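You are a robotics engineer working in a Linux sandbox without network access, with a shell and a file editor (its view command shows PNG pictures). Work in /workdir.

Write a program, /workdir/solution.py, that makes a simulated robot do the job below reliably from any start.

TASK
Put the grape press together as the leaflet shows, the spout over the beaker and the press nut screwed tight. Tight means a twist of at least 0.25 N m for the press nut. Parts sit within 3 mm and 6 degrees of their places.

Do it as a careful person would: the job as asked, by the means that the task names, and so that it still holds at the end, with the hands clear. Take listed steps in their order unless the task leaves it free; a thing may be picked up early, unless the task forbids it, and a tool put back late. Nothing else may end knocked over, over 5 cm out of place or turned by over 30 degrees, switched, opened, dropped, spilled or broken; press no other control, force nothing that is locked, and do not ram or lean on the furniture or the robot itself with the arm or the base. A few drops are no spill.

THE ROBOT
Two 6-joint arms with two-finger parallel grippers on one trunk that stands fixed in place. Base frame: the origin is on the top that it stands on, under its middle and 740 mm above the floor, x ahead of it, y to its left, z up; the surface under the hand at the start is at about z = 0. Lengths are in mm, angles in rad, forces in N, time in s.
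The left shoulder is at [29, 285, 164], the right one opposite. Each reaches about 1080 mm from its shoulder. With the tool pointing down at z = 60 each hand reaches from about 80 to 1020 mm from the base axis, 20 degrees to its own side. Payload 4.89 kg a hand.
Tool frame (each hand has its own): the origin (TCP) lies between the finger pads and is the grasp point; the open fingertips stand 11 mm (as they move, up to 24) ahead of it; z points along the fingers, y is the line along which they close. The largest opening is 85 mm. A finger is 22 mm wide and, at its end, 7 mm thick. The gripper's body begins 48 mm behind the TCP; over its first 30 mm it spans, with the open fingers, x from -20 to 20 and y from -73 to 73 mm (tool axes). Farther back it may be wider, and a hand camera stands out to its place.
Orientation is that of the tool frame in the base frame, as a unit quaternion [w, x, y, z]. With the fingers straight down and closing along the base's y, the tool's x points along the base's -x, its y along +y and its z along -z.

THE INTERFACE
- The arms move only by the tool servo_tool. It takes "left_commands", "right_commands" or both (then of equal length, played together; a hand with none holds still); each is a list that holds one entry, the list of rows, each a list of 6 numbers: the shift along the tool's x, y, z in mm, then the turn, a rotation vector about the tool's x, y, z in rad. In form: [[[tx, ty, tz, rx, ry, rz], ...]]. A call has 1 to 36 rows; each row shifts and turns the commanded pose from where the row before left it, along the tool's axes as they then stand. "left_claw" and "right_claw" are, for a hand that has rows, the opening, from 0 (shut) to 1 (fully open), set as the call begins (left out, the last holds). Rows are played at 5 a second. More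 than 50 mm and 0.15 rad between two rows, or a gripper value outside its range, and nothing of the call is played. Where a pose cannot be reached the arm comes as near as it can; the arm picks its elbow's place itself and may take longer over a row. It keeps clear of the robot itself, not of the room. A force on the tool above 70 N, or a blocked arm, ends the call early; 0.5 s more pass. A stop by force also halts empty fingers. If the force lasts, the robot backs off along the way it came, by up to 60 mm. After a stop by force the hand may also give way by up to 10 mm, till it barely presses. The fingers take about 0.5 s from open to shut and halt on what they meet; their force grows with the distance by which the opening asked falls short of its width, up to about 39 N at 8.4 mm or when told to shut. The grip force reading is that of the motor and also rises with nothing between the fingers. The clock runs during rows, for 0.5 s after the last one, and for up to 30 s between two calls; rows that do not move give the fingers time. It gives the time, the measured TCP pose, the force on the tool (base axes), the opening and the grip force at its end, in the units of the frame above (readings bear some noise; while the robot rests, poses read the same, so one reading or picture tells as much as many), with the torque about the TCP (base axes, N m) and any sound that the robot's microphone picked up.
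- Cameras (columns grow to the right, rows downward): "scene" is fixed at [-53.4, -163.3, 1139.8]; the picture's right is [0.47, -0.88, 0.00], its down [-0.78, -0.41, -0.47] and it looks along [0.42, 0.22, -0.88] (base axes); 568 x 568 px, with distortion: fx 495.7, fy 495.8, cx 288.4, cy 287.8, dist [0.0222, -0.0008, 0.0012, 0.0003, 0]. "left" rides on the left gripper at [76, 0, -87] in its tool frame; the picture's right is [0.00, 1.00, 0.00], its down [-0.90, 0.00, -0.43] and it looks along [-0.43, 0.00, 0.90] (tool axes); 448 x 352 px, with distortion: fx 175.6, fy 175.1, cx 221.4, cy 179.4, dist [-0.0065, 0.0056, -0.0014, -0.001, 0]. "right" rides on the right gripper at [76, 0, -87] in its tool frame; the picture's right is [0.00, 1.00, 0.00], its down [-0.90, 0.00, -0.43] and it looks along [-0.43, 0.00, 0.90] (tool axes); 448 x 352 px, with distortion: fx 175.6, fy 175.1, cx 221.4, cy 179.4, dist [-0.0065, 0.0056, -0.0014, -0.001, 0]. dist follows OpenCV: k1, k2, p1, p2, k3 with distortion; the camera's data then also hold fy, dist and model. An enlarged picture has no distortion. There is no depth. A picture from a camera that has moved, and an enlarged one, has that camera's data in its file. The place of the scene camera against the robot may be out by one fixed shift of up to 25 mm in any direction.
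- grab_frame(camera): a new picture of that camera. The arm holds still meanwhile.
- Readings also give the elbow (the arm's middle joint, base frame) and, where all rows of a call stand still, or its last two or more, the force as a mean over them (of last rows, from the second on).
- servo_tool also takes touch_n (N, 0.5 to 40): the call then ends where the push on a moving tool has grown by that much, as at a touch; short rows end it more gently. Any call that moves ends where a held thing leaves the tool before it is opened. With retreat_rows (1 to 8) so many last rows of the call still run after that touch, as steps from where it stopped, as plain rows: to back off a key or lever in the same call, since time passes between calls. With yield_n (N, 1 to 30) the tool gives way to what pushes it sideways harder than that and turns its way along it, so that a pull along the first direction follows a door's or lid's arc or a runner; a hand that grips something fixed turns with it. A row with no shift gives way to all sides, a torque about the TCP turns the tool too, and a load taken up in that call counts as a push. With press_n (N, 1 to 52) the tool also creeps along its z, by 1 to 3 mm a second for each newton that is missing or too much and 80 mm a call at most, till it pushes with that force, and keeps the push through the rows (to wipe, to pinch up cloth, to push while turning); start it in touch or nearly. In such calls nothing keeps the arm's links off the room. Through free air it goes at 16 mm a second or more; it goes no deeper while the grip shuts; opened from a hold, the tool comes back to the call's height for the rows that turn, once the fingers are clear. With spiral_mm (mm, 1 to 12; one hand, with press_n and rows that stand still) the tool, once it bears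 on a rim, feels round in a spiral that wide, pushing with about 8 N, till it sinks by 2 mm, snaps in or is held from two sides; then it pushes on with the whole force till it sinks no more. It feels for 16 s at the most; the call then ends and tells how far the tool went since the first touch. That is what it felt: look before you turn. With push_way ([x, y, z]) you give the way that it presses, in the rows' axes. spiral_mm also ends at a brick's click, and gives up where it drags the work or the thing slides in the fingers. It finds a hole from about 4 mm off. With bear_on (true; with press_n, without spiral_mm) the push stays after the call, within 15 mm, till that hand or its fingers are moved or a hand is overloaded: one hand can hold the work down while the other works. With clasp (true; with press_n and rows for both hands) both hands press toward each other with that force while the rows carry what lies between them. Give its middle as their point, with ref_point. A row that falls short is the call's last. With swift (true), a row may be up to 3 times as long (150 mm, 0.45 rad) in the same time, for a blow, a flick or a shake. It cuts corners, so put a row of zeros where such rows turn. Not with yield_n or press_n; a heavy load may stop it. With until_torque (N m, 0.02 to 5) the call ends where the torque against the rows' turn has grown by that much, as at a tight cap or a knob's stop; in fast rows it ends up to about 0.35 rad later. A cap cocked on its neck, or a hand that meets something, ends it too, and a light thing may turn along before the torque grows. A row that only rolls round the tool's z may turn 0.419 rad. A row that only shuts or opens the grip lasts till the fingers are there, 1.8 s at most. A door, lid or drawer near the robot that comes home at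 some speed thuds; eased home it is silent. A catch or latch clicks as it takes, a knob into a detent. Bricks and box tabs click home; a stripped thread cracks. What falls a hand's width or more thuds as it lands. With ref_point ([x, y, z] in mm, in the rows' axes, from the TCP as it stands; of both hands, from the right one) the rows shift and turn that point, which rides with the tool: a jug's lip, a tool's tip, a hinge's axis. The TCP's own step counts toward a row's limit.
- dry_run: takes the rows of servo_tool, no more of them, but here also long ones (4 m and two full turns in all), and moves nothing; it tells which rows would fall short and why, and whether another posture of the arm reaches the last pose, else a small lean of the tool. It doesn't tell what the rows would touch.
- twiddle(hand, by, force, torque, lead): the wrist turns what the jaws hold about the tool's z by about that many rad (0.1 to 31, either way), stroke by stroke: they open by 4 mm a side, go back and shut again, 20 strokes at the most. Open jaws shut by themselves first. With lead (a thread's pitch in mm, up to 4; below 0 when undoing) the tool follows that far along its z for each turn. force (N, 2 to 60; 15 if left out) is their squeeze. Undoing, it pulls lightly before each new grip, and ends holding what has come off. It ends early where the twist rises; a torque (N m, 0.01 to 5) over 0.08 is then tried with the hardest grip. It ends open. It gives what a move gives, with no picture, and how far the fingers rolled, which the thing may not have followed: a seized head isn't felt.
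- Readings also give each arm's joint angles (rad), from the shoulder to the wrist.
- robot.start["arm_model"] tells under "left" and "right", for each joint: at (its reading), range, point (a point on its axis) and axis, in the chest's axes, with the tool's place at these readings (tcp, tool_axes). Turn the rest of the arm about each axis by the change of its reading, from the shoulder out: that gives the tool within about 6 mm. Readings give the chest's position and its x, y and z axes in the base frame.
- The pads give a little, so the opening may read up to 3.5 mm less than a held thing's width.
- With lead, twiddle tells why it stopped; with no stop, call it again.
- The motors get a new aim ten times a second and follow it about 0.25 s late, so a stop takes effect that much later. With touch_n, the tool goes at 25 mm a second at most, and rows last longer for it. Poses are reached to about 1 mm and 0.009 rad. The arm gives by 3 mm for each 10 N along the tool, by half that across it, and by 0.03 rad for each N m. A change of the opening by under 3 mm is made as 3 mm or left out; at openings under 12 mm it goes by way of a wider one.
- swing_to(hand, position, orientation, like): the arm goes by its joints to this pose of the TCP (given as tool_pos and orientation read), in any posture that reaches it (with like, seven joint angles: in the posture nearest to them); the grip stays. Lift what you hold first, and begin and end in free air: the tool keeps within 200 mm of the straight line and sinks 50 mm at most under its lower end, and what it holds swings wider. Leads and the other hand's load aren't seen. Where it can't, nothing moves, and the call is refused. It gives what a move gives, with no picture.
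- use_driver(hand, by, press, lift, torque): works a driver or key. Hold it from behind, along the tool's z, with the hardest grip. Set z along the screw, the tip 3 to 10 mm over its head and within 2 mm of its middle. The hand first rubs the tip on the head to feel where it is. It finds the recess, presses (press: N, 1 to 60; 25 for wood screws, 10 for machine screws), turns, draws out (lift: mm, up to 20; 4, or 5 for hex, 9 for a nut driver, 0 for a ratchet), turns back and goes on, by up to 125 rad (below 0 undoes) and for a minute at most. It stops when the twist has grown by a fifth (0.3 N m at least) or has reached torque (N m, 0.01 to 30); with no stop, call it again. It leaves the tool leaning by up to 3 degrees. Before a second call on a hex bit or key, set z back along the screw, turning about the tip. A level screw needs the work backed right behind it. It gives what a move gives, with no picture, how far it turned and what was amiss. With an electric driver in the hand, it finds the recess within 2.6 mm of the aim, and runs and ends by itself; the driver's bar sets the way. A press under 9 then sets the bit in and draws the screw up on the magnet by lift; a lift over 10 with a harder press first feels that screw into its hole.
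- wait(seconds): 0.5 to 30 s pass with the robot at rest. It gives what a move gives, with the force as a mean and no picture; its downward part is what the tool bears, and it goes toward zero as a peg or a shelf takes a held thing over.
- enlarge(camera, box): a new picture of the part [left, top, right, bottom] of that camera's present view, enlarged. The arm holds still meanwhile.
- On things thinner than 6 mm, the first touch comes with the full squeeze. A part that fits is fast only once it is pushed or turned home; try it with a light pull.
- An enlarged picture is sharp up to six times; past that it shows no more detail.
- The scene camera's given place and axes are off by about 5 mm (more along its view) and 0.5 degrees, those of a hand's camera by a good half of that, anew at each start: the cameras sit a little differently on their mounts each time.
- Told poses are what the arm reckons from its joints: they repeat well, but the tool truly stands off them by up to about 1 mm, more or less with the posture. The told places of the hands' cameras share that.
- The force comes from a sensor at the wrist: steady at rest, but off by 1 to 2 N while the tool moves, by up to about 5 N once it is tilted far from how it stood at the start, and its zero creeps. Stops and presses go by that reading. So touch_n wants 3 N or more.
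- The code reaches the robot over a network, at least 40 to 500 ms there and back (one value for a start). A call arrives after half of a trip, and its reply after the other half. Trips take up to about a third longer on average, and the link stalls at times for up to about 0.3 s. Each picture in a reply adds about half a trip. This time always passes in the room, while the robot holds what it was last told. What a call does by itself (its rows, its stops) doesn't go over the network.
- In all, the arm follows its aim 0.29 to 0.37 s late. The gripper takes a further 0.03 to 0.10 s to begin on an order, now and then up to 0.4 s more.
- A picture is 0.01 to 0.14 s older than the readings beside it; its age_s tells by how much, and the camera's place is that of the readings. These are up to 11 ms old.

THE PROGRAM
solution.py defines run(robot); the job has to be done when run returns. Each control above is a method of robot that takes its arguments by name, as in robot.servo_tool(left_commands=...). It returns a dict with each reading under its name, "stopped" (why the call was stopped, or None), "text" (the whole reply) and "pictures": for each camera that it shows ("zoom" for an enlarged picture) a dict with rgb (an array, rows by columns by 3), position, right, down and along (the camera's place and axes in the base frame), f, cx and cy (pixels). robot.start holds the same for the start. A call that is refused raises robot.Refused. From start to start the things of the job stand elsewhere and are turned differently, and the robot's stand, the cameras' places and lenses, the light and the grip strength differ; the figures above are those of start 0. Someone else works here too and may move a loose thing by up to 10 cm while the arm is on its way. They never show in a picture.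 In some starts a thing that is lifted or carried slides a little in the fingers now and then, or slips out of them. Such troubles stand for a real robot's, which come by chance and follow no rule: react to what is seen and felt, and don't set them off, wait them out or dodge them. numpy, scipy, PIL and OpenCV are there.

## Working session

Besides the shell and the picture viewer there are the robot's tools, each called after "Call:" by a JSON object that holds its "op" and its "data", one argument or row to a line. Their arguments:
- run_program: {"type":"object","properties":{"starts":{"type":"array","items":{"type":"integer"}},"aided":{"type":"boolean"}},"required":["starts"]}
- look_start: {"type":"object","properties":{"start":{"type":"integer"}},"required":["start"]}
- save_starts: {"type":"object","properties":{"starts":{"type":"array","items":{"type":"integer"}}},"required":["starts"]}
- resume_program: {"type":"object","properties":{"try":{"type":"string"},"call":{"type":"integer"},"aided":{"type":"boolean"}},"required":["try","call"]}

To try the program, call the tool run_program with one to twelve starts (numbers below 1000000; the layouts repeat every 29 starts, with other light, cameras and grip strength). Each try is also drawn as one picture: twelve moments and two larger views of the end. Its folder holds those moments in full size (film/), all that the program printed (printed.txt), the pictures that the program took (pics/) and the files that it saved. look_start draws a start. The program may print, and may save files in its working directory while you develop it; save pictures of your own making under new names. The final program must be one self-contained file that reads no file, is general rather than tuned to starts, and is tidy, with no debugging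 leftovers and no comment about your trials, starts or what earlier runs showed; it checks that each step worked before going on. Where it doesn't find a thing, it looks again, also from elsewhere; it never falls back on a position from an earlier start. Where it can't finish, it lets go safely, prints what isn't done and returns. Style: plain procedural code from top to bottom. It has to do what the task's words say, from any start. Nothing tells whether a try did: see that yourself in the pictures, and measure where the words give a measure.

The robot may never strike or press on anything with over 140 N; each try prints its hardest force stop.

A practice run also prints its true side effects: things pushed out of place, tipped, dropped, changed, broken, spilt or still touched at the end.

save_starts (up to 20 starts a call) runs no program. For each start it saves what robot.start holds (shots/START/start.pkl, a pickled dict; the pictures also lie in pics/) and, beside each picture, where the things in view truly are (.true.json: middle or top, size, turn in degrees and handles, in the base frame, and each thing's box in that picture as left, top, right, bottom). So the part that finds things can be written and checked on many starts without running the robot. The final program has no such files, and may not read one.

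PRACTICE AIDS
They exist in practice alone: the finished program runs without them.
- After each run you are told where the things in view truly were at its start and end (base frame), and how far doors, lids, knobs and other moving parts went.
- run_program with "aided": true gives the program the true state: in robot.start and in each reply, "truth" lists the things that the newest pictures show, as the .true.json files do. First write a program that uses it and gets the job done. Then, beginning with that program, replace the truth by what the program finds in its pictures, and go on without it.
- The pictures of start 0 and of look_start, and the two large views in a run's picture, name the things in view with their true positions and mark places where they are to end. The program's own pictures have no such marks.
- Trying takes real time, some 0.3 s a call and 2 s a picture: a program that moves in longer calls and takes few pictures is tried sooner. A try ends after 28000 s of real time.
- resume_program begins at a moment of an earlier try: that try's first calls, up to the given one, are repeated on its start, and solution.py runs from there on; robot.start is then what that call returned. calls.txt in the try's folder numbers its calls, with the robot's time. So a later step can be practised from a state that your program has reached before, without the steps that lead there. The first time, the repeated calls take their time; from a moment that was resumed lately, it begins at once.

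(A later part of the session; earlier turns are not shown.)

```bash
cd /workdir; cat src/c_vision.py
```

```text
# ---------------------------------------------------------------- pictures

def camera_pose(hand, tool):
    mount = STATE["mount"][hand]
    pose = tool @ shift(*(CAMERA_PLACE + mount[:3])) @ turn(*mount[3:])
    pose[:3, :3] = pose[:3, :3] @ CAMERA_AXES
    return pose


def project(view, points):
    seen = moved(inverse(camera_pose(view["hand"], view["tool"])), points)
    return view["centre"] + view["f"] * seen[..., :2] / np.maximum(seen[..., 2:], 1.0)


def depth_in(view, points):
    return moved(inverse(camera_pose(view["hand"], view["tool"])), points)[..., 2]


def sample(image, pixels):
    flat = pixels.reshape(-1, pixels.shape[-2], 2).astype(np.float32)
    values = cv2.remap(image, flat, None, cv2.INTER_LINEAR, borderMode=cv2.BORDER_CONSTANT)
    return values.reshape(*pixels.shape[:-1], -1)


def edge_ways(image):
    """The normal of the edge at each pixel, as a vector at twice its angle, and the grain of the image."""
    across = cv2.Sobel(image, cv2.CV_32F, 1, 0) / 8
    down = cv2.Sobel(image, cv2.CV_32F, 0, 1) / 8
    xx, yy, xy = (across * across).sum(2), (down * down).sum(2), (across * down).sum(2)
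    grain = max(0.5, float(np.sqrt(np.percentile(xx + yy, 35))))
    floor = (1.5 * grain + 0.012 * image.mean(2)) ** 2 * 2
    return np.dstack([xx - yy, 2 * xy]) / (xx + yy + floor)[..., None], grain


def make_view(hand, picture, tool, opening):
    """A picture with what is needed to match edges in it."""
    image = cv2.GaussianBlur(picture["rgb"].astype(np.float32), (0, 0), 1.0)
    ways, grain = edge_ways(image)
    return {"hand": hand, "tool": tool, "opening": opening, "image": image, "ways": ways, "grain": grain,
            "f": picture["f"], "centre": np.array([picture["cx"], picture["cy"]])}


# ---------------------------------------------------------------- shapes

def rectangle(x, y, height):
    """The sides of a level rectangle with these half lengths, as pairs of corners."""
    corners = [(x, y, height), (-x, y, height), (-x, -y, height), (x, -y, height)]
    return list(zip(corners, corners[1:] + corners[:1]))


def stave_lines(foot):
    """The edges of a stave from this height up, as pairs of corners."""
    x, y, z = STAVE_SIZE * [0.5, 0.5, 1]
    lines = rectangle(x, y, z - CHAMFER) + rectangle(x - CHAMFER, y - CHAMFER, z) + rectangle(x, y, foot)
    return lines + [(corner, (*corner[:2], z - CHAMFER)) for corner, _ in rectangle(x, y, foot)]


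def make_shape(name):
    """Edge points with their directions, and the solids that can hide them."""
    edges, boxes, walls, tubes, section = [], [], [], [], None
    if name in OUTLINES:
        outline = OUTLINES[name]
        edges = [circle(r, z, int(np.clip(1.6 * r, 24, 90))) for r, z in outline if r > 0]
        section = np.zeros((4 * 240, 4 * 90), np.uint8)
        cv2.fillPoly(section, [np.round(4 * np.array(outline)).astype(np.int32)], 1)
        section = cv2.erode(section, np.ones((3, 3), np.uint8))
        walls = [(ra, za, zb) for (ra, za), (rb, zb) in zip(outline, outline[1:]) if ra == rb and 8 < zb - za < 100]
    if name == "pan":
        edges = [(p[p[:, 0] < 73], t[p[:, 0] < 73]) for p, t in edges]
        edges += [segment((80, y, 23.5), (105, y, 23.5), 2.0) for y in (-12, -9, 9, 12)]
        ends = [segment((r, y, 19.5), (r + 2.5, y, 19.5)) for r in (44.4, 57.5) for y in (-8, 8)]
        edges += [(moved(turn(z=angle), p), moved(turn(z=angle), t)) for angle in SOCKET_ANGLES for p, t in ends]
    if name == "nut":
        tubes = [(*segment((17 * way, 0, 15.6), (44 * way, 0, 15.6), 2.0), 5.0) for way in (-1, 1)]
    if name == "beaker":
        edges = [edges[0], edges[-1]]
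        tubes = [(*circle(24.8, 44.7, 60), 1.7)]
    if name == "stand":
        edges += [segment(np.add(a, BOARD_MIDDLE), np.add(b, BOARD_MIDDLE), 6.0) for a, b in rectangle(135.25, 95, 0)]
        points, ways = circle(27.1, BOARD_TOP, 40)
        edges.append((points + [RECESS_X, 0, 0], ways))
    stave = [(np.array([0, 0, 50.0]), STAVE_SIZE / 2 - inset) for inset in ((0.2, 0.2, 1.7), (1.7, 1.7, 0.2))]
    bar_top = RACK_TOP - MAT_TOP
    if name == "stave":
        edges = [segment(a, b, 3.0 if a[2] != b[2] else 1.5 if a[1] == b[1] else 0.6) for a, b in stave_lines(CHAMFER)]
        boxes = stave
    if name in ("bars", "rack"):
        edges = [segment((-135, y, bar_top), (135, y, bar_top), 8.0) for y in (-39, -16, 16, 39)]
        boxes = [(np.array([0, y, 0]), np.array([133.7, 11.3, bar_top - 0.3])) for y in (-27.5, 27.5)]
    if name == "bars":
        slots = [np.add(side, [x, y, 0]) for x, y in RACK_PLACES for side in rectangle(13.5, 5, bar_top)]
        edges += [segment(*side) for side in slots]
        edges += [segment((x, y - 11, bar_top), (x, y + 11, bar_top)) for x in (-134, 134) for y in (-27.5, 27.5)]
    if name == "rack":
        for x, y in RACK_PLACES:
            edges += [segment(np.add(a, [x, y, 0]), np.add(b, [x, y, 0]), 4.0 if a[2] > 50 else 14.0)
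                      for a, b in stave_lines(bar_top) if a[2] < STAVE_SIZE[2]]
            boxes.append((stave[0][0] + [x, y, 0], stave[0][1]))
    return {"points": np.vstack([e[0] for e in edges]), "ways": np.vstack([e[1] for e in edges]),
            "boxes": boxes, "walls": walls, "tubes": tubes, "section": section}


SHAPES = {name: make_shape(name) for name in [*OUTLINES, "stave", "bars", "rack"]}


def inside(name, points):
    shape = SHAPES[name]
    found = np.zeros(points.shape[:-1], bool)
    if shape["section"] is not None:
        rows, columns = shape["section"].shape
        column = np.minimum(np.round(4 * np.hypot(points[..., 0], points[..., 1])), columns - 1).astype(int)
        row = np.clip(np.round(4 * points[..., 2]), -1, rows - 1).astype(int)
        found |= shape["section"][row, column] > 0
    for middle, half in shape["boxes"]:
        found |= (np.abs(points - middle) < half).all(-1)
    return found


def inside_gripper(points, opening):
    x, y, z = np.abs(points[..., 0]), np.abs(points[..., 1]) - opening / 2, points[..., 2] - fingertip(opening)
    pads = (x < 12) & (y > -0.3) & (y < 14) & (z < 1) & (z > -45)
    links = (x < 20) & (y > np.minimum(3, z + 52)) & (y < 60) & (z < -33)
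    return pads | links


def seen_edges(name, pose, view, others=()):
    """Those edge points of a thing that the camera can see, in the thing's frame."""
    shape = SHAPES[name]
    eye = moved(inverse(pose), place_of(camera_pose(view["hand"], view["tool"])))
    edges = [(shape["points"], shape["ways"])]
    for radius, low, high in shape["walls"]:
        if length(eye[:2]) > 1.3 * radius:
            for side in (-1, 1):
                angle = np.arctan2(eye[1], eye[0]) + side * np.arccos(radius / length(eye[:2]))
                x, y = radius * np.cos(angle), radius * np.sin(angle)
                edges.append(segment((x, y, low), (x, y, high), 2.5))
    for points, ways, radius in shape["tubes"]:
        aside = np.cross(eye - points, ways)
        edges += [(points + side * aside / np.linalg.norm(aside, axis=1, keepdims=True), ways) for side in (-radius, radius)]
    points, ways = np.vstack([e[0] for e in edges]), np.vstack([e[1] for e in edges])
    pixels = project(view, moved(pose, points))
    rows, columns = view["image"].shape[:2]
    keep = (pixels > 3).all(1) & (pixels[:, 0] < columns - 4) & (pixels[:, 1] < rows - 4)
    points, ways = points[keep], ways[keep]
    sight = eye - points
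    far = np.linalg.norm(sight, axis=1, keepdims=True)
    steps = np.minimum(np.r_[0.7:20:1.0, 20:170:2.5], far)
    rays = points[:, None] + steps[..., None] * (sight / far)[:, None]
    hidden = inside(name, rays).any(1)
    for other, where in others:
        if apart(where, pose) < 330:
            hidden |= inside(other, moved(inverse(where) @ pose, rays[:, 2:])).any(1)
    near_hand = eye - np.minimum(np.r_[40:150:3.0], far)[..., None] * (sight / far)[:, None]
    hidden |= inside_gripper(moved(inverse(view["tool"]) @ pose, near_hand), view["opening"]).any(1)
    return points[~hidden], ways[~hidden]


def edge_pixels(view, pose, points, ways):
    """Where edge points fall in the picture, and the edges' normals there."""
    pixels = project(view, moved(pose, points))
    along = project(view, moved(pose, points + 0.2 * ways)) - pixels
    along /= np.maximum(np.linalg.norm(along, axis=1, keepdims=True), 1e-9)
    return pixels, np.stack([along[:, 1], -along[:, 0]], 1)


# ---------------------------------------------------------------- fitting

def nearest_edges(view, pixels, normals, reach):
    """The offset of the likeliest picture edge along each normal, and whether there is one."""
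    steps = np.arange(-reach - 1.0, reach + 1.01, 0.5)
    along = np.stack([-normals[:, 1], normals[:, 0]], 1)
    lines = pixels[:, None] + steps[:, None] * normals[:, None]
    rows, columns = view["image"].shape[:2]
    profile = sum(sample(view["image"], np.clip(lines + side * along[:, None], 0, [columns - 1, rows - 1]))
                  for side in (-2.0, 0.0, 2.0)) / 3
    slope = np.linalg.norm(profile[:, 2:] - profile[:, :-2], axis=2)
    steps = steps[2:-2]
    before, here, after = slope[:, :-2], slope[:, 1:-1], slope[:, 2:]
    peaks = (here >= before) & (here >= after) & (here > 1.8 * view["grain"])
    best = np.argmax(peaks * np.sqrt(here) * np.exp(-(steps / reach) ** 2), 1)
    pick = np.arange(len(best)), best
    bend = np.minimum(before[pick] - 2 * here[pick] + after[pick], -1e-6)
    return steps[best] + np.clip(0.25 * (before[pick] - after[pick]) / bend, -0.5, 0.5), peaks[pick]


def support(name, pose, view, others=()):
    """How well the thing's edges lie on edges of the picture: about 0 (not at all) to 1."""
    points, ways = seen_edges(name, pose, view, others)
    if len(points) < 15:
        return 0.0
    pixels, normals = edge_pixels(view, pose, points, ways)
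    offsets, found = nearest_edges(view, pixels, normals, 3)
    doubled = np.stack([normals[:, 0] ** 2 - normals[:, 1] ** 2, 2 * normals[:, 0] * normals[:, 1]], 1)
    agree = (sample(view["ways"], pixels[None])[0] * doubled).sum(1)
    return float(np.mean(found * np.exp(-(offsets / 2.0) ** 2) * np.clip(2 * agree, 0, 1)))


def refine(name, pose, views, loose, reaches=(8, 5, 3, 3), others=(), calibrate=False):
    """Draws a pose onto the pictures' edges. loose tells how far each of its six freedoms may go.

    With calibrate, the camera's place on its mount is solved for as well.
    """
    first, hand = pose, views[0]["hand"]
    pivot = (0, 0, STAVE_SIZE[2] if name == "stave" else 0)
    stiffness = 1 / np.r_[loose, [6, 6, 6, 0.01, 0.01, 0.01] if calibrate else [1e-6] * 6] ** 2
    for reach in reaches:
        matches = []
        for view in views:
            points, ways = seen_edges(name, pose, view, others)
            if len(points) >= 10:
                pixels, normals = edge_pixels(view, pose, points, ways)
                offsets, found = nearest_edges(view, pixels, normals, reach)
                matches.append((view, points[found], normals[found], (pixels + offsets[:, None] * normals)[found]))
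        for _ in range(4 if matches else 0):
            slopes, misses = [], []
            for view, points, normals, targets in matches:
                camera, world = camera_pose(hand, view["tool"]), moved(pose, points)
                seen = moved(inverse(camera), world)
                pull = np.c_[normals, -(normals * seen[:, :2]).sum(1) / seen[:, 2]] @ camera[:3, :3].T
                pull *= view["f"] / seen[:, 2:]
                axes = view["tool"][:3, :3]
                slopes.append(np.c_[pull, np.cross(world - moved(pose, pivot), pull),
                                    -pull @ axes, -np.cross(world - place_of(camera), pull) @ axes])
                misses.append(((project(view, world) - targets) * normals).sum(1))
            slopes, misses = np.vstack(slopes), np.concatenate(misses)
            weights = 0.3 / (1 + (misses / (0.3 * reach)) ** 2)
            drift = np.r_[moved(pose, pivot) - moved(first, pivot), turn_of(pose @ inverse(first)),
                          STATE["mount"][hand] * calibrate]
            step = -np.linalg.solve(slopes.T @ (slopes * weights[:, None]) + np.diag(stiffness),
                                    slopes.T @ (weights * misses) + stiffness * drift)
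            pose = shift(*step[:3]) @ turned_about(pose, moved(pose, pivot), step[3:6])
            if calibrate:
                STATE["mount"][hand] = STATE["mount"][hand] + step[6:]
    return pose


def slide_to_fit(name, guesses, view, reach, others=()):
    """Slides each guessed pose across the picture by up to reach; gives (score, pose), the best first."""
    eye = camera_pose(view["hand"], view["tool"])
    ways_map = cv2.GaussianBlur(view["ways"], (0, 0), 2.0)
    results = []
    for pose in guesses:
        points, ways = seen_edges(name, pose, view, others)
        if len(points) < 15:
            continue
        points, ways = points[::1 + len(points) // 200], ways[::1 + len(points) // 200]
        pixels, normals = edge_pixels(view, pose, points, ways)
        middle = moved(pose, points.mean(0))
        scale = view["f"] / max(moved(inverse(eye), middle)[2], 1.0)
        span = np.arange(-round(reach * scale / 3), round(reach * scale / 3) + 1) * 3.0
        slides = np.stack(np.meshgrid(span, span), -1).reshape(-1, 2)
        doubled = np.stack([normals[:, 0] ** 2 - normals[:, 1] ** 2, 2 * normals[:, 0] * normals[:, 1]], 1)
        scores = (sample(ways_map, pixels + slides[:, None]) * doubled).sum(2).mean(1)
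        if "cover" in view:
            body = project(view, moved(pose, BODIES[name][::len(BODIES[name]) // 47]))
            scores *= sample(view["cover"], body + slides[:, None]).mean((1, 2)) ** 3
        best = int(np.argmax(scores))
        step, sight = eye[:3, :2] @ slides[best] / scale, middle - place_of(eye)
        if abs(sight[2]) > 0.5 * length(sight):
            step -= sight * step[2] / sight[2]
        results.append((float(scores[best]), shift(*step) @ pose))
    return sorted(results, key=lambda result: -result[0])


def best_fit(name, guesses, views, reach, loose, others=(), keep=5):
    """The pose that fits all views best, from many guesses, with its worst support in any view."""
    def rated(pose):
        supports = [support(name, pose, view, others) for view in views]
        return np.mean(supports), min(supports), pose

    fits = []
    for _, pose in slide_to_fit(name, guesses, views[0], reach, others)[:keep]:
        pose = refine(name, pose, views[:1], loose, (10, 6, 4), others)
        fits.append(rated(refine(name, pose, views, loose, (8, 5, 3, 3) if views[1:] else (3, 3), others)))
    if not fits:
        return guesses[0], 0.0
    # Rims and chamfers show as close pairs of lines, so the neighbours of the best fit are tried too.
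    pose = max(fits, key=lambda fit: fit[0])[2]
    for x, y in ((2, 0), (-2, 0), (0, 2), (0, -2)):
        if loose[0 if x else 1] >= 1:
            fits.append(rated(refine(name, shift(x, y) @ pose, views, loose, (4, 3, 3), others)))
    _, worst, pose = max(fits, key=lambda fit: fit[0])
    return pose, worst


# ---------------------------------------------------------------- finding by colour

def colour_features(view):
    """The picture in the terms of COLOURS."""
    logs = np.log(view["image"] + 4)
    features = np.dstack([logs[..., 0] - logs[..., 1], logs[..., 2] - logs[..., 1], logs[..., 1]])
    features[..., :2] -= STATE["cast"][view["hand"]]
    ground = np.zeros(features.shape[:2], bool)
    for colour in ("mat", "table", "oak"):
        ground |= np.abs(features[..., :2] - COLOURS[colour][0][:2]).max(2) < 0.08
    features[..., 2] -= np.median(features[..., 2][ground] if ground.mean() > 0.05 else features[..., 2])
    return features


def note_colour_cast(view):
    """Takes a camera's colour cast from a picture that shows a mat."""
    features = colour_features(view)
    blueness = features[..., 1] - features[..., 0]
    mat = features[blueness > np.percentile(blueness, 98) - 0.15]
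    STATE["cast"][view["hand"]] = STATE["cast"][view["hand"]] + np.median(mat[:, :2], 0) - COLOURS["mat"][0][:2]


def likeness(features, colour):
    middle, spread = COLOURS[colour]
    return np.exp(-0.5 * (((features - middle) / spread) ** 2).sum(-1)).astype(np.float32)


def plan_grid(view, cell=2.0):
    """The x and y of a square grid on the table under the camera."""
    x, y, z = place_of(camera_pose(view["hand"], view["tool"]))
    span = np.arange(-0.85 * z, 0.85 * z, cell)
    return np.stack(np.meshgrid(x + span, y + span, indexing="ij"), -1)


def plan_of(view, image, grid, height):
    """An image of the view laid out on the grid at this height, with the gripper blanked."""
    pixels = project(view, np.dstack([grid, np.full(grid.shape[:2], float(height))]))
    ahead = pixels[..., 1:] < view["centre"][1] + 0.14 * view["f"]
    return np.squeeze(sample(image, pixels) * ahead)


def mean_over(plan, mask):
    """At each cell of a plan, the mean of the plan under a mask that is centred there."""
    return cv2.filter2D(plan.astype(np.float32), -1, mask / mask.sum(), borderType=cv2.BORDER_CONSTANT)


def peaks_of(score, grid, count):
    """The indices of the best cells that lie well apart."""
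    score, peaks = score.copy(), []
    for _ in range(count):
        peaks.append(np.unravel_index(np.argmax(score), score.shape))
        score[np.linalg.norm(grid - grid[peaks[-1]], axis=2) < 40] = 0
    return peaks


def all_but(view, bodies):
    """A mask of the picture that is 0 over these convex bodies, each given by points."""
    mask = np.ones(view["image"].shape[:2], np.float32)
    for points in bodies:
        cv2.fillConvexPoly(mask, cv2.convexHull(np.clip(project(view, points), -9999, 9999).astype(np.int32)), 0.0)
    return mask


def spots(looks, view, bodies, count):
    """The likeliest places of a thing with these looks in a picture from above, as (score, pose); over 1 is plain."""
    plain, height, rings = looks
    features, grid = colour_features(view), plan_grid(view)
    score = plan_of(view, all_but(view, bodies), grid, height) / plain
    for colour, inner, outer, level in rings:
        radii = 2.0 * np.hypot(*np.mgrid[-outer // 2:outer // 2 + 1, -outer // 2:outer // 2 + 1])
        plan = plan_of(view, likeness(features, colour.split()[-1]), grid, level)
        share = np.clip(mean_over(plan, (radii >= inner) & (radii <= outer)), 0, 1)
        score *= (1 - share) ** 2 if colour.startswith("not") else share
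    return [(float(score[peak]), shift(*grid[peak], height)) for peak in peaks_of(score, grid, count)]


def with_cover(view):
    """The view, with a map of where it shows something else than mat or table."""
    features = colour_features(view)
    return {**view, "cover": 1 - np.maximum(likeness(features, "mat"), likeness(features, "table"))}


def best_in_colour(view, poses, colour, points):
    """The one of these poses that puts the points on the most of a colour."""
    alike = likeness(colour_features(view), colour)
    return max(poses, key=lambda pose: sample(alike, project(view, moved(pose, points))[None]).mean())


def red_way(view, pose, angles, points):
    return best_in_colour(view, [pose @ turn(z=angle) for angle in angles], "red", points)


def rack_guesses(view, bodies):
    """Poses of the rack near the long strip of oak that a picture from above shows."""
    grid = plan_grid(view, 5.0)
    plan = plan_of(view, likeness(colour_features(view), "oak") * all_but(view, bodies), grid, 55.0)
    x, y = 5.0 * np.mgrid[-36:37, -36:37]
    best = []
    for angle in np.radians(np.arange(0, 180, 5)):
        along, across = np.abs(x * np.cos(angle) + y * np.sin(angle)), np.abs(y * np.cos(angle) - x * np.sin(angle))
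        strip = (along < 140) & (across < 42)
        border = (along < 165) & (across < 85) & ((along > 145) | (across > 60))
        score = mean_over(plan, strip) - 2 * mean_over(plan, border)
        best.append((score.max(), angle, grid[np.unravel_index(np.argmax(score), score.shape)]))
    _, angle, place = max(best, key=lambda each: each[0])
    return [shift(*place, MAT_TOP) @ turn(z=angle + twist) for twist in np.radians(np.arange(-8, 9, 2))]


# ---------------------------------------------------------------- finding a stave in any pose

def add_clues(view, things):
    """Adds to a view, for each pixel: the way of its edge, whether it is oak, and how far off the known things are."""
    points = np.vstack([moved(pose, BODIES[name]) for name, pose in things])
    depth = np.full(view["image"].shape[:2], 2000.0, np.float32)
    pixels = np.round(project(view, points)).astype(int)
    within = (pixels >= 0).all(1) & (pixels < depth.shape[::-1]).all(1)
    np.minimum.at(depth, tuple(pixels[within].T[::-1]), depth_in(view, points[within]).astype(np.float32))
    depth = cv2.erode(depth, np.ones((3 + 2 * int(view["f"] / 400),) * 2, np.uint8))
    features = colour_features(view)
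    oak = (likeness(features, "oak") + likeness(features, "shaded oak") > 0.03).astype(np.float32)
    known = np.zeros_like(view["ways"])
    for name, pose in things:
        if name in SHAPES:
            pixels, normals = edge_pixels(view, pose, *seen_edges(name, pose, view))
            for pixel, (x, y) in zip(pixels, normals):
                ends = np.round(pixel + np.outer([-1, 1], [-y, x]) * view["f"] / 90).astype(int).tolist()
                cv2.line(known, *ends, (x * x - y * y, 2 * x * y), 4)
    unknown = (known * view["ways"]).sum(2) < 0.85 * np.linalg.norm(view["ways"], axis=2)
    ways = view["ways"] * (unknown * cv2.dilate(oak, np.ones((7, 7), np.uint8)))[..., None]
    view["clues"] = np.dstack([cv2.GaussianBlur(ways, (0, 0), 1.0), oak, depth]).astype(np.float32)


def read_clues(view, starts, ends, count):
    """At so many points of each line: how well an edge agrees with it, the oak there, and whether it is in sight."""
    points = starts[:, None] + (ends - starts)[:, None] * ((np.arange(count) + 0.5) / count)[:, None]
    x, y = (project(view, ends) - project(view, starts)).T[..., None]
    clues = sample(view["clues"], project(view, points))
    in_sight = (depth_in(view, points) < clues[..., 3] - 3) & (points[..., 2] > -2)
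    agree = (clues[..., 0] * (y * y - x * x) - clues[..., 1] * 2 * x * y) / (x * x + y * y + 1e-6)
    return np.maximum(agree, 0), clues[..., 2], in_sight


def stave_scores(views, middles, axes):
    """How well staves with these middles and axes match the views: about 0 to 1."""
    def points(signs):
        return middles + axes @ (signs * STAVE_SIZE / 2)

    total = 0.0
    for view in views:
        eye = np.einsum("nij,ni->nj", axes, place_of(camera_pose(view["hand"], view["tool"])) - middles)
        found = expected = 0.0
        for along, count in ((np.array([0, 0, 1]), 8), (np.array([1, 0, 0]), 4)):
            for signs in itertools.product(*[(0,) if each else (-1, 1) for each in along]):
                starts, ends = points(signs - along), points(signs + along)
                agree, _, in_sight = read_clues(view, starts, ends, count)
                weight = np.sqrt(np.linalg.norm(project(view, ends) - project(view, starts), axis=1))
                weight *= np.choose((eye * signs > STAVE_SIZE / 2).sum(1), [0.0, 1.0, 0.4])
                found, expected = found + weight * (agree * in_sight).mean(1), expected + weight
        _, oak, in_sight = read_clues(view, points(np.array([0, 0, -1])), points(np.array([0, 0, 1])), 10)
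        total += found / np.maximum(expected, 1) * np.where(in_sight, oak, 1).mean(1) ** 2
    return total / len(views)


def stave_edges(views, chance):
    """Lines in space, as middles and directions, that lie on oak edges in all views and belong to nothing known."""
    middles, ways = [], []
    for view in views:
        camera, clues = camera_pose(view["hand"], view["tool"]), view["clues"]
        strength = np.hypot(clues[..., 0], clues[..., 1]).ravel().astype(float) ** 4 + 1e-12
        rows, columns = np.divmod(chance.choice(strength.size, 30000, p=strength / strength.sum()), clues.shape[1])
        angles = np.arctan2(clues[rows, columns, 1], clues[rows, columns, 0]) / 2
        rays = np.c_[(np.c_[columns, rows] - view["centre"]) / view["f"], np.ones(len(rows))] @ camera[:3, :3].T
        heights = 5 + 165 * chance.random(len(rows)) ** 2
        middles.append(place_of(camera) + rays * ((heights - camera[2, 3]) / np.minimum(rays[:, 2], -0.1))[:, None])
        way = np.c_[-np.sin(angles), np.cos(angles)] @ camera[:3, :2].T + rays * np.tan(chance.normal(0, 0.6, (len(rows), 1)))
        ways.append(way / np.linalg.norm(way, axis=1, keepdims=True))
    scores = []
    for middle, way in zip(middles, ways):
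        readings = [read_clues(view, middle - 25 * way, middle + 25 * way, 6) for view in views]
        scores.append(np.prod([(agree * in_sight).mean(1) + 0.05 for agree, _, in_sight in readings], 0))
    middles, ways = np.vstack(middles), np.vstack(ways)
    best = best_apart(np.concatenate(scores), middles, 6, 40)
    return middles[best], ways[best]


def best_apart(scores, places, each, groups):
    """The indices of the best scores: so many in each of so many small regions."""
    order, chosen = np.argsort(-scores), []
    for _ in range(groups):
        near = np.linalg.norm(places[order] - places[order[:1]], axis=1) < 20
        chosen += list(order[near][:each])
        order = order[~near]
    return chosen


def stray_staves(views, things):
    """The likeliest poses of a stave that is none of the known things, as (score, pose), from views that overlap."""
    chance = np.random.default_rng(len(STATE["tried"]))
    for view in views:
        add_clues(view, things)
    points, ways = (np.repeat(each, 100, 0) for each in stave_edges(views, chance))
    across = np.cross(ways, chance.normal(size=ways.shape))
    across /= np.linalg.norm(across, axis=1, keepdims=True)
    axes = np.stack([across, np.cross(ways, across), ways], 2)
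    corners = np.c_[chance.choice([-1, 1], (len(ways), 2)), chance.uniform(-0.6, 0.6, len(ways))] * STAVE_SIZE / 2
    middles = points - np.einsum("nij,nj->ni", axes, corners)
    for spread, groups in ((4.0, 20), (3.0, 12), (2.0, 8), (1.5, 6), (1.0, 5), (0.6, 5)):
        best = np.repeat(best_apart(stave_scores(views, middles, axes), middles, 8, groups), 60)
        steps = spread * chance.normal(size=(len(best), 6)) * (chance.random((len(best), 6)) < 0.5)
        middles = middles[best] + np.einsum("nij,nj->ni", axes[best], steps[:, :3] * [1, 1, 2])
        axes = axes[best] @ Rotation.from_rotvec(steps[:, 3:] * [0.025, 0.025, 0.1]).as_matrix()
    scores = stave_scores(views, middles, axes)
    poses = np.tile(np.eye(4), (len(middles), 1, 1))
    poses[:, :3, :3], poses[:, :3, 3] = axes, middles - axes[:, :, 2] * STAVE_SIZE[2] / 2
    return [(float(scores[best]), poses[best]) for best in best_apart(scores, middles, 1, 3)]
```

```bash
cd /workdir; cat src/d_look.py
```

```text
# ---------------------------------------------------------------- looking

def take_picture(hand, box):
    reply = call("enlarge", camera=hand, box=[int(round(edge)) for edge in box])
    return make_view(hand, reply["pictures"]["zoom"], tool_pose(hand), opening_of(hand))


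def look(hand, point, radius):
    """An enlarged picture of what lies within the radius of a point."""
    lens = STATE["lens"][hand]
    rows, columns = lens["rgb"].shape[:2]
    x, y, z = moved(inverse(camera_pose(hand, tool_pose(hand))), point)
    high = np.clip(lens["f"] * radius * length((x, y, z)) / z ** 2, rows / 12, rows / 2)
    wide = high * columns / rows
    column = np.clip(lens["cx"] + lens["f"] * x / z, wide, columns - wide)
    row = np.clip(lens["cy"] + lens["f"] * y / z, high, rows - high)
    return take_picture(hand, (column - wide, row - high, column + wide, row + high))


def overview(hand, x, y):
    """A wide picture of the table from high above this place."""
    park(other_hand(hand))
    travel(hand, shift(x, y, 400.0) @ DOWN, opening=FULL_OPENING)
    middle = STATE["lens"][hand]["cx"]
    return take_picture(hand, (middle - 130, 0, middle + 130, 204))


def behind_press(hand, point, sight):
    """Whether the press hides a point beside it along this line of sight."""
    offset = (point - place_of(STATE["stand"][hand]))[:2]
    aside = [length(offset + sight[:2] * max(0.0, height - point[2]) / sight[2]) for height in (0, 100, 180)]
    return aside[0] > 70 and (aside[1] < min(100, aside[0]) or aside[2] < 85)


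def look_down_on(hand, point, radius, earlier=(), slant=0.0):
    """Looks at a point from about this slant, and from well aside of the earlier views."""
    park(other_hand(hand))
    here, choices, point = tool_pose(hand), [], np.array(point, float)
    sights = [unit(place_of(camera_pose(view["hand"], view["tool"])) - point) for view in earlier]
    height, spread = max(VIEW_HEIGHT, point[2] + 90), max(0.42, 1.4 * slant)
    for dx, dy in np.mgrid[-200:201:40, -200:201:40].reshape(2, -1).T:
        for roll in {-2.3, -1.6, -0.8, 0.0, 0.8, 1.6, 2.3, round(roll_of(hand, here), 1)}:
            tool = tool_at(hand, (point[0] + dx, point[1] + dy, height), roll=roll)
            camera = camera_pose(hand, tool)
            x, y, z = moved(inverse(camera), point)
            framed = abs(x) < 0.6 * z and max(-0.75 * z, 1.1 * radius - z) < y < 0.05 * z - 0.5 * radius
            if framed and tool[0, 3] > MAST_REACH and strain(hand, tool) < MOST_STRAIN:
                sight = unit(place_of(camera) - point)
                cost = abs(np.arccos(sight[2]) - slant) + 3 * strain(hand, tool) + abs(roll - roll_of(hand, here)) / 8
                cost += apart(tool, here) / 1500 + behind_press(hand, point, sight)
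                choices.append((cost + sum(5 * max(0.0, spread - length(sight - old)) for old in sights), tool))
    for _, tool in sorted(choices, key=lambda choice: choice[0])[:120:4]:
        if in_reach(hand, route(hand, here, tool)):
            travel(hand, tool, opening=FULL_OPENING)
            return look(hand, point, radius)
    raise RuntimeError("no viewpoint is in reach")


def look_around(hand, point, radius):
    """Views of a point from three sides."""
    views = []
    for _ in range(3):
        views.append(look_down_on(hand, point, radius, views, slant=0.35))
    return views


def press_bodies(hand, board=False):
    """The outlines of the press, of the beaker in its recess and maybe of the board, to be left out of a search."""
    names = [name for name, _ in STATE["fitted"]]
    bodies = [np.vstack([circle(85 if "pan" in names else 62, z, 12)[0] for z in (65, 100)] +
                        [circle(70 if "stave" in names else 25, 205, 12)[0]])]
    if "beaker" in names:
        bodies.append(np.vstack([circle(38, z, 12)[0] for z in (15, 100)]) + [RECESS_X + 8, 0, 0])
    if board:
        bodies.append([(x, y, BOARD_TOP) for x in (-185, 105) for y in (-105, 105)])
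    return [moved(STATE["stand"][hand], body) for body in bodies]


def find_stand():
    """Finds the stand roughly, from above: by its colours or, with parts on it, near where it was."""
    for x, y in ((350, 50), (450, 150), (330, 200), (450, -50)):
        view = overview("left", x, y)
        starts = [(shift(*pose[:2, 3]), 180, 12) for _, pose in spots(LOOKS["stand"], view, [], 2)]
        for start, swing, reach in [(STATE["stand"]["left"], 42, 110)] if STATE["fitted"] else starts:
            guesses = [start @ turn(z=angle) for angle in np.radians(np.arange(-swing, swing, 6))]
            pose, score = best_fit("stand", guesses, [view], reach, (10, 10, 3, 0.002, 0.002, 0.1), keep=3)
            if support("stand", pose, view, fitted_parts(pose)[1:]) > (0.45 if STATE["fitted"] else 0.6):
                return shift(z=-pose[2, 3]) @ pose
    raise RuntimeError("the press stand was not found")


def calibrate(hand, pose):
    """Looks at the stand from many sides, and solves for its pose and for the camera's place on the hand."""
    park(other_hand(hand))
    x, y, _ = place_of(pose)
    STATE["stand"][hand], wide, close = pose, [], []
    if not STATE["fitted"]:
        STATE["mount"][hand] = np.zeros(6)
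    for dy, roll in ((110, 0.0), (0, -2.1), (0, 0.0), (0, 2.1), (-110, 0.0)):
        tools = [tool_at(hand, (x + dx, y + dy * side_of(hand), 280.0), roll=roll) for dx in (0, 40, 80)]
        tool = next((tool for tool in tools if in_reach(hand, [tool])), None)
        if tool is not None:
            travel(hand, tool, opening=FULL_OPENING)
            wide.append(look(hand, moved(pose, (0, 0, 100)), 135 if STATE["fitted"] else 95))
            if dy == 0:
                close.append(look(hand, moved(pose, (0, 0, 212)), 20))
    if len(close) < 2:
        raise RuntimeError("the stand is out of reach")
    loose = (10, 10, 0.3, 0.001, 0.001, 0.1)
    for views, reaches in ((wide, (24, 16, 10, 6, 4, 3)), (wide + close, (8, 5, 3, 3))):
        pose = refine("stand", pose, views, loose, reaches, fitted_parts(pose)[1:], calibrate=not STATE["fitted"])
    if np.mean([support("stand", pose, view, fitted_parts(pose)[1:]) for view in wide]) < 0.5:
        raise RuntimeError("the stand could not be measured")
    STATE["stand"][hand] = pose


def measure_stand():
    """Finds the stand and measures it with both hands."""
    for tries_left in (2, 1, 0):
        try:
            calibrate("left", find_stand())
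            return calibrate("right", STATE["stand"]["left"])
        except TROUBLES:
            if not tries_left:
                raise


def stand_is_there(hand, load=()):
    """Whether a new picture shows the stand where it was measured; load is what the hand holds."""
    stand = STATE["stand"][hand]
    view = look(hand, moved(stand, (-30, 0, 50)), 150)
    others = [*fitted_parts(stand)[1:], *load]
    pose, score = best_fit("stand", [stand], [view], 0, (5, 5, 0.3, 0.001, 0.001, 0.03), others)
    return score > 0.2 and apart(pose, stand) < 4


def find_wall():
    """The y of the table's left edge, where a wall may stand."""
    note_colour_cast(overview("left", 370, 330))
    rows, columns = STATE["lens"]["left"]["rgb"].shape[:2]
    view = take_picture("left", (columns / 2, 0, columns, rows / 2))
    grid = np.stack(np.mgrid[200:460:4.0, NEAREST_WALL - 40:800:4.0], -1)
    table = plan_of(view, likeness(colour_features(view), "table"), grid, 0.0).mean(0)
    beyond = (table < 0.4 * table.max()) & (np.arange(len(table)) > np.argmax(table))
    return max(NEAREST_WALL, grid[0, np.argmax(beyond), 1] - 5)


def note_loose_parts(hand, view):
    """Keeps the places of the parts that lie about in a view, to stay clear of them."""
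    middle = place_of(camera_pose(hand, view["tool"]))[:2]
    seen = [part for part in STATE["loose"] if length(part[2][:2, 3] - middle) > 230]
    left = [name for name, _ in STEPS[1 + len(STATE["fitted"]):] if name in LOOKS]
    for name in set(left):
        for score, pose in spots(LOOKS[name], view, press_bodies(hand, board=True), left.count(name)):
            pose, limbs = shift(*pose[:2, 3], MAT_TOP), {"pan": SPOUT, "nut": NUT_BAR}.get(name)
            if score > 1:
                seen.append((score, name, red_way(view, pose, np.arange(0, 6.3, 0.1), limbs) if limbs else pose))
    STATE["loose"] = []
    for score, name, pose in sorted(seen, key=lambda part: -part[0]):
        if name in left and all(apart(pose, part[2]) > 40 for part in STATE["loose"]):
            STATE["loose"].append((score, name, pose))
            left.remove(name)


def note_mat(hand, view):
    """Keeps the outline of the mat on a hand's side, and its bare spots, each with the radius that is clear."""
    grid = plan_grid(view)
    mat = plan_of(view, likeness(colour_features(view), "mat"), grid, MAT_TOP) > 0.05
    mat &= side_of(hand) * (grid[..., 1] - STATE["stand"][hand][1, 3]) > 0
    room = 2 * cv2.distanceTransform(mat.astype(np.uint8), cv2.DIST_L2, 3)
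    seen = [(float(room[peak]), shift(*grid[peak], MAT_TOP)) for peak in peaks_of(room, grid, 6) if room[peak] > 35]
    if seen:
        solid = cv2.morphologyEx(mat.astype(np.uint8), cv2.MORPH_OPEN, np.ones((5, 5), np.uint8)) > 0
        STATE["clear"][hand] = seen
        STATE["mats"][hand] = cv2.boxPoints(cv2.minAreaRect(grid[solid].astype(np.float32)))


def guesses_at(name, rough):
    """Poses in which a part may lie about a rough pose: upright, propped on an edge, or on its side."""
    tilts = {"pan": (), "nut": (), "washer": (0.25,), "hoop": (0.2,), "plate": (0.3, 2.1), "strainer": (0.3,),
             "block": (0.25, 0.5, 1.57), "beaker": (0.25, 0.5, 1.57)}[name]
    turns = [turn(z=np.radians(a)) for a in {"pan": range(0, 36, 6), "nut": range(0, 180, 8)}.get(name, (0,))]
    turns += [turn(z=np.radians(a)) @ turn(x=tilt) for tilt in tilts for a in range(0, 360, 30 if tilt < 1 else 15)]
    if name == "nut":
        turns += [each @ turn(x=side) for each in turns for side in (1.57, -1.57)]
    x, y, half = *rough[:2, 3], SIZES[name][1] / 2
    return [shift(x, y, foot + half) @ each @ shift(z=-half) for each in turns for foot in (MAT_TOP, 2.0, MAT_TOP + 11)]


def measure(hand, name, rough):
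    """The pose of a part near a rough pose from two close views, and its support."""
    if rough[1, 3] * side_of(hand) < -100:
        hand = other_hand(hand)
    others, loose = [*fitted_parts(STATE["stand"][hand]), ("bars", STATE["rack"])], (10, 10, 5, 0.15, 0.15, 0.15)
    radius = max(SIZES[name][0], SIZES[name][1] / 2)
    views = [with_cover(look_down_on(hand, place_of(rough), radius + 35))]
    pose, score = best_fit(name, guesses_at(name, rough), views, 35, loose, others)
    if score < 0.3:
        return pose, score
    rough = shift(*middle_of(name, pose))
    views.append(look_down_on(hand, place_of(rough), radius + 22, views))
    pose, score = best_fit(name, [pose] + guesses_at(name, rough), views, 8, loose, others, keep=10)
    if name == "pan":
        pose, score = best_fit(name, [red_way(views[1], pose, SOCKET_ANGLES, SPOUT)], views, 0, loose, others)
    if name == "beaker" and tilt_of(pose) > 1:
        pose = best_in_colour(views[0], [pose, end_for_end(name, pose)], "blue", SHAPES[name]["tubes"][0][0])
        pose, score = best_fit(name, [pose], views, 4, loose, others)
    if name == "nut":
        # It looks much the same when it is turned over about its bar or about its foot.
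        flipped = [pose @ shift(z=2 * height) @ turn(x=np.pi) for height in (NUT_BAR[0][2], 2)]
        fits = [(pose, score)] + [best_fit(name, [each], views, 4, loose, others) for each in flipped]
        pose, score = max(fits, key=lambda fit: fit[1])
    return pose, score


def survey_side(hand, x, y):
    """An overview of a hand's side of the table, with notes taken of what lies there."""
    view = overview(hand, x, side_of(hand) * y)
    note_loose_parts(hand, view)
    note_mat(hand, view)
    return view


def likely_places(name, view):
    """Where a view suggests that a part lies, as (score, pose): upright, or on its side near where it was lost."""
    bodies = press_bodies(view["hand"])
    fallen = spots(FALLEN_LOOKS[name], view, bodies, 5) if name in FALLEN_LOOKS else []
    fallen = [(score * np.exp(-length(pose[:2, 3] - STATE["released"][:2]) / 120), pose) for score, pose in fallen]
    places = spots(LOOKS[name], view, bodies, 2) + sorted(fallen, key=lambda place: -place[0])[:2]
    return [(score if pose[0, 3] < WORK_DEPTH + 70 else score / 2, pose) for score, pose in places]


def sightings(name, hand):
    """Yields (hand, rough pose) for where a part may lie: on this hand's side first, the doubtful ones last."""
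    doubtful = []
    for hand in (hand, other_hand(hand)):
        for x, y in ((370, 330), (520, 260), (370, 60), (400, 420)):
            for score, rough in likely_places(name, survey_side(hand, x, y)):
                if score > 0.6:
                    yield hand, rough
                else:
                    doubtful.append((score, hand, rough))
    scores, places = np.array([each[0] for each in doubtful]), np.array([place_of(each[2]) for each in doubtful])
    for index in best_apart(scores, places, 1, 8):
        yield doubtful[index][1:]


def find_part(name, hand):
    """The pose of a part that lies about."""
    fits = []
    for hand, rough in sightings(name, hand):
        try:
            fits.append(measure(hand, name, rough))
        except TROUBLES as trouble:
            print(f"{name}: {trouble}")
        if any(score > 0.55 for _, score in fits):
            break
    pose, score = max(fits, key=lambda fit: fit[1], default=(None, 0.0))
    if score < 0.4:
        raise RuntimeError(f"the {name} was not found")
    return pose


def find_rack():
    """Finds the rack, taking every slot to hold a stave. Gives the hand that saw it."""
    loose = (15, 15, 0.5, 0.002, 0.002, 0.1)
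    for hand, (x, y) in itertools.product(HANDS[::-1], ((470, 230), (560, 330), (400, 130))):
        view = overview(hand, x, side_of(hand) * y)
        guesses = rack_guesses(view, press_bodies(hand, board=True)) + ([] if STATE["rack"] is None else [STATE["rack"]])
        fits = [best_fit(name, guesses, [view], 35, loose, keep=3) for name in ("rack", "bars")]
        rack, score = max(fits, key=lambda fit: fit[1])
        if score > 0.45:
            STATE["rack"], STATE["staves"] = rack, [rack @ shift(*place) for place in RACK_PLACES]
            return hand
    raise RuntimeError("the rack of staves was not found")


def staves_missing():
    fitted = [name for name, _ in STATE["fitted"]].count("stave")
    return fitted + len(STATE["staves"]) + len(STATE["strays"]) < len(RACK_PLACES)


def stave_in_slot(views, slot):
    """The pose of the stave that stands or leans in a slot of the rack, or None."""
    leans = itertools.product(np.arange(-0.14, 0.15, 0.014), np.arange(-0.09, 0.1, 0.03), (-1, 0, 1))
    guesses = np.array([slot @ shift(0, aside, 9) @ turn(x, y) @ shift(z=41) for x, y, aside in leans])
    scores, bars = stave_scores(views, guesses[:, :3, 3], guesses[:, :3, :3]), [("bars", STATE["rack"])]
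    pose = refine("stave", guesses[np.argmax(scores)] @ shift(z=-50), views, (0.9, 0.9, 0.3, 0.01, 0.01, 0.005), (4, 3, 3), bars)
    return pose if scores.max() * np.median([support("stave", pose, view, bars) for view in views]) > 0.1 else None


def resting_poses(pose):
    """The poses in which a nearly level stave lies flat or on its edge on the table, a mat, the board or the rack."""
    under = cells(moved(pose, [(0, 0, z) for z in range(10, 91, 5)]))
    ground = max(ground_map(0.0)[under].max(), height_map([("bars", STATE["rack"])])[under].max(),
                 min(height_map([("stand", STATE["stand"]["right"])])[under].max(), BOARD_TOP))
    level = shift(*middle_of("stave", pose)[:2], ground) @ turn(z=np.arctan2(pose[1, 2], pose[0, 2])) @ turn(y=np.pi / 2)
    return [shift(z=half) @ level @ turn(z=roll) @ shift(z=-STAVE_SIZE[2] / 2)
            for half, roll in zip(STAVE_SIZE / 2, (0, np.pi / 2)) if abs(pose[2, 2]) < 0.1]


def nearer_hand(place):
    return "left" if place[1] > 150 else "right"


def note_stray(middle):
    """Looks closely for a stave about this point that is not known yet. Keeps its pose, and tells whether there is one."""
    hand = nearer_hand(middle)
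    views, things = look_around(hand, middle, 80), fitted_parts(STATE["stand"][hand]) + loose_things()
    others = [thing for thing in things if thing[0] in ("stand", "pan", "stave", "bars")]
    score, pose = stray_staves(views, things)[0]
    fits = [(0.0, refine("stave", pose, views, (2, 2, 2, 0.03, 0.03, 0.03), (4, 3, 3), others))]
    fits += [(0.06, refine("stave", rest, views, (2, 2, 0.3, 0.004, 0.004, 0.03), (6, 4, 3), others)) for rest in resting_poses(pose)]
    fits = [([bonus + support("stave", pose, view, others) for view in views], pose) for bonus, pose in fits]
    supports, pose = max(fits, key=lambda fit: sum(fit[0]))
    found = score > 0.35 and np.median(supports) > 0.5
    STATE["strays"] += [pose] * int(found)
    return found


def note_strays(views):
    """Searches wide views for the staves that are missing."""
    while staves_missing():
        likely = stray_staves(views, fitted_parts(STATE["stand"][views[0]["hand"]]) + loose_things())
        if not any(score > 0.25 and note_stray(middle_of("stave", rough)) for score, rough in likely):
            break


def take_stock():
    """Looks anew where the staves are that are not fitted yet: in the rack, or wherever they have fallen."""
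    views = look_around(find_rack(), moved(STATE["rack"], (0, 0, 60)), 170)
    for view in views:
        add_clues(view, [("bars", STATE["rack"])])
    STATE["staves"] = [pose for slot in STATE["staves"] if (pose := stave_in_slot(views, slot)) is not None]
    earlier, STATE["strays"] = STATE["strays"], []
    if staves_missing():
        survey_side("right", 370, 330)
    for pose in earlier:
        if staves_missing():
            note_stray(middle_of("stave", pose))
    note_strays(views)
    near = [STATE["released"][:2], STATE["stand"]["right"][:2, 3]]
    far = sorted(itertools.product((260, 450, 600), range(-500, 401, 180)), key=lambda place: length(place - near[0]))
    for index, place in enumerate(near + far):
        if staves_missing() and (index < len(near) or not STATE["staves"] + STATE["strays"]):
            try:
                note_strays(look_around(nearer_hand(place), (*place, 50), 170))
            except TROUBLES as trouble:
                print(f"stave: {trouble}")


def find_staves(in_doubt):
    """The poses of the staves that may be taken next. Any that has fallen into the press has to come out first."""
    if in_doubt or not STATE["staves"]:
        take_stock()
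    if not STATE["staves"] + STATE["strays"]:
        raise RuntimeError("a stave that is missing from the rack was not found")
    middles = [moved(inverse(STATE["stand"]["right"]), middle_of("stave", pose)) for pose in STATE["strays"]]
    on_press = [pose for pose, middle in zip(STATE["strays"], middles) if length(middle[:2]) < 100 and middle[2] > PLATFORM_TOP]
    return on_press or STATE["staves"] + STATE["strays"]
```

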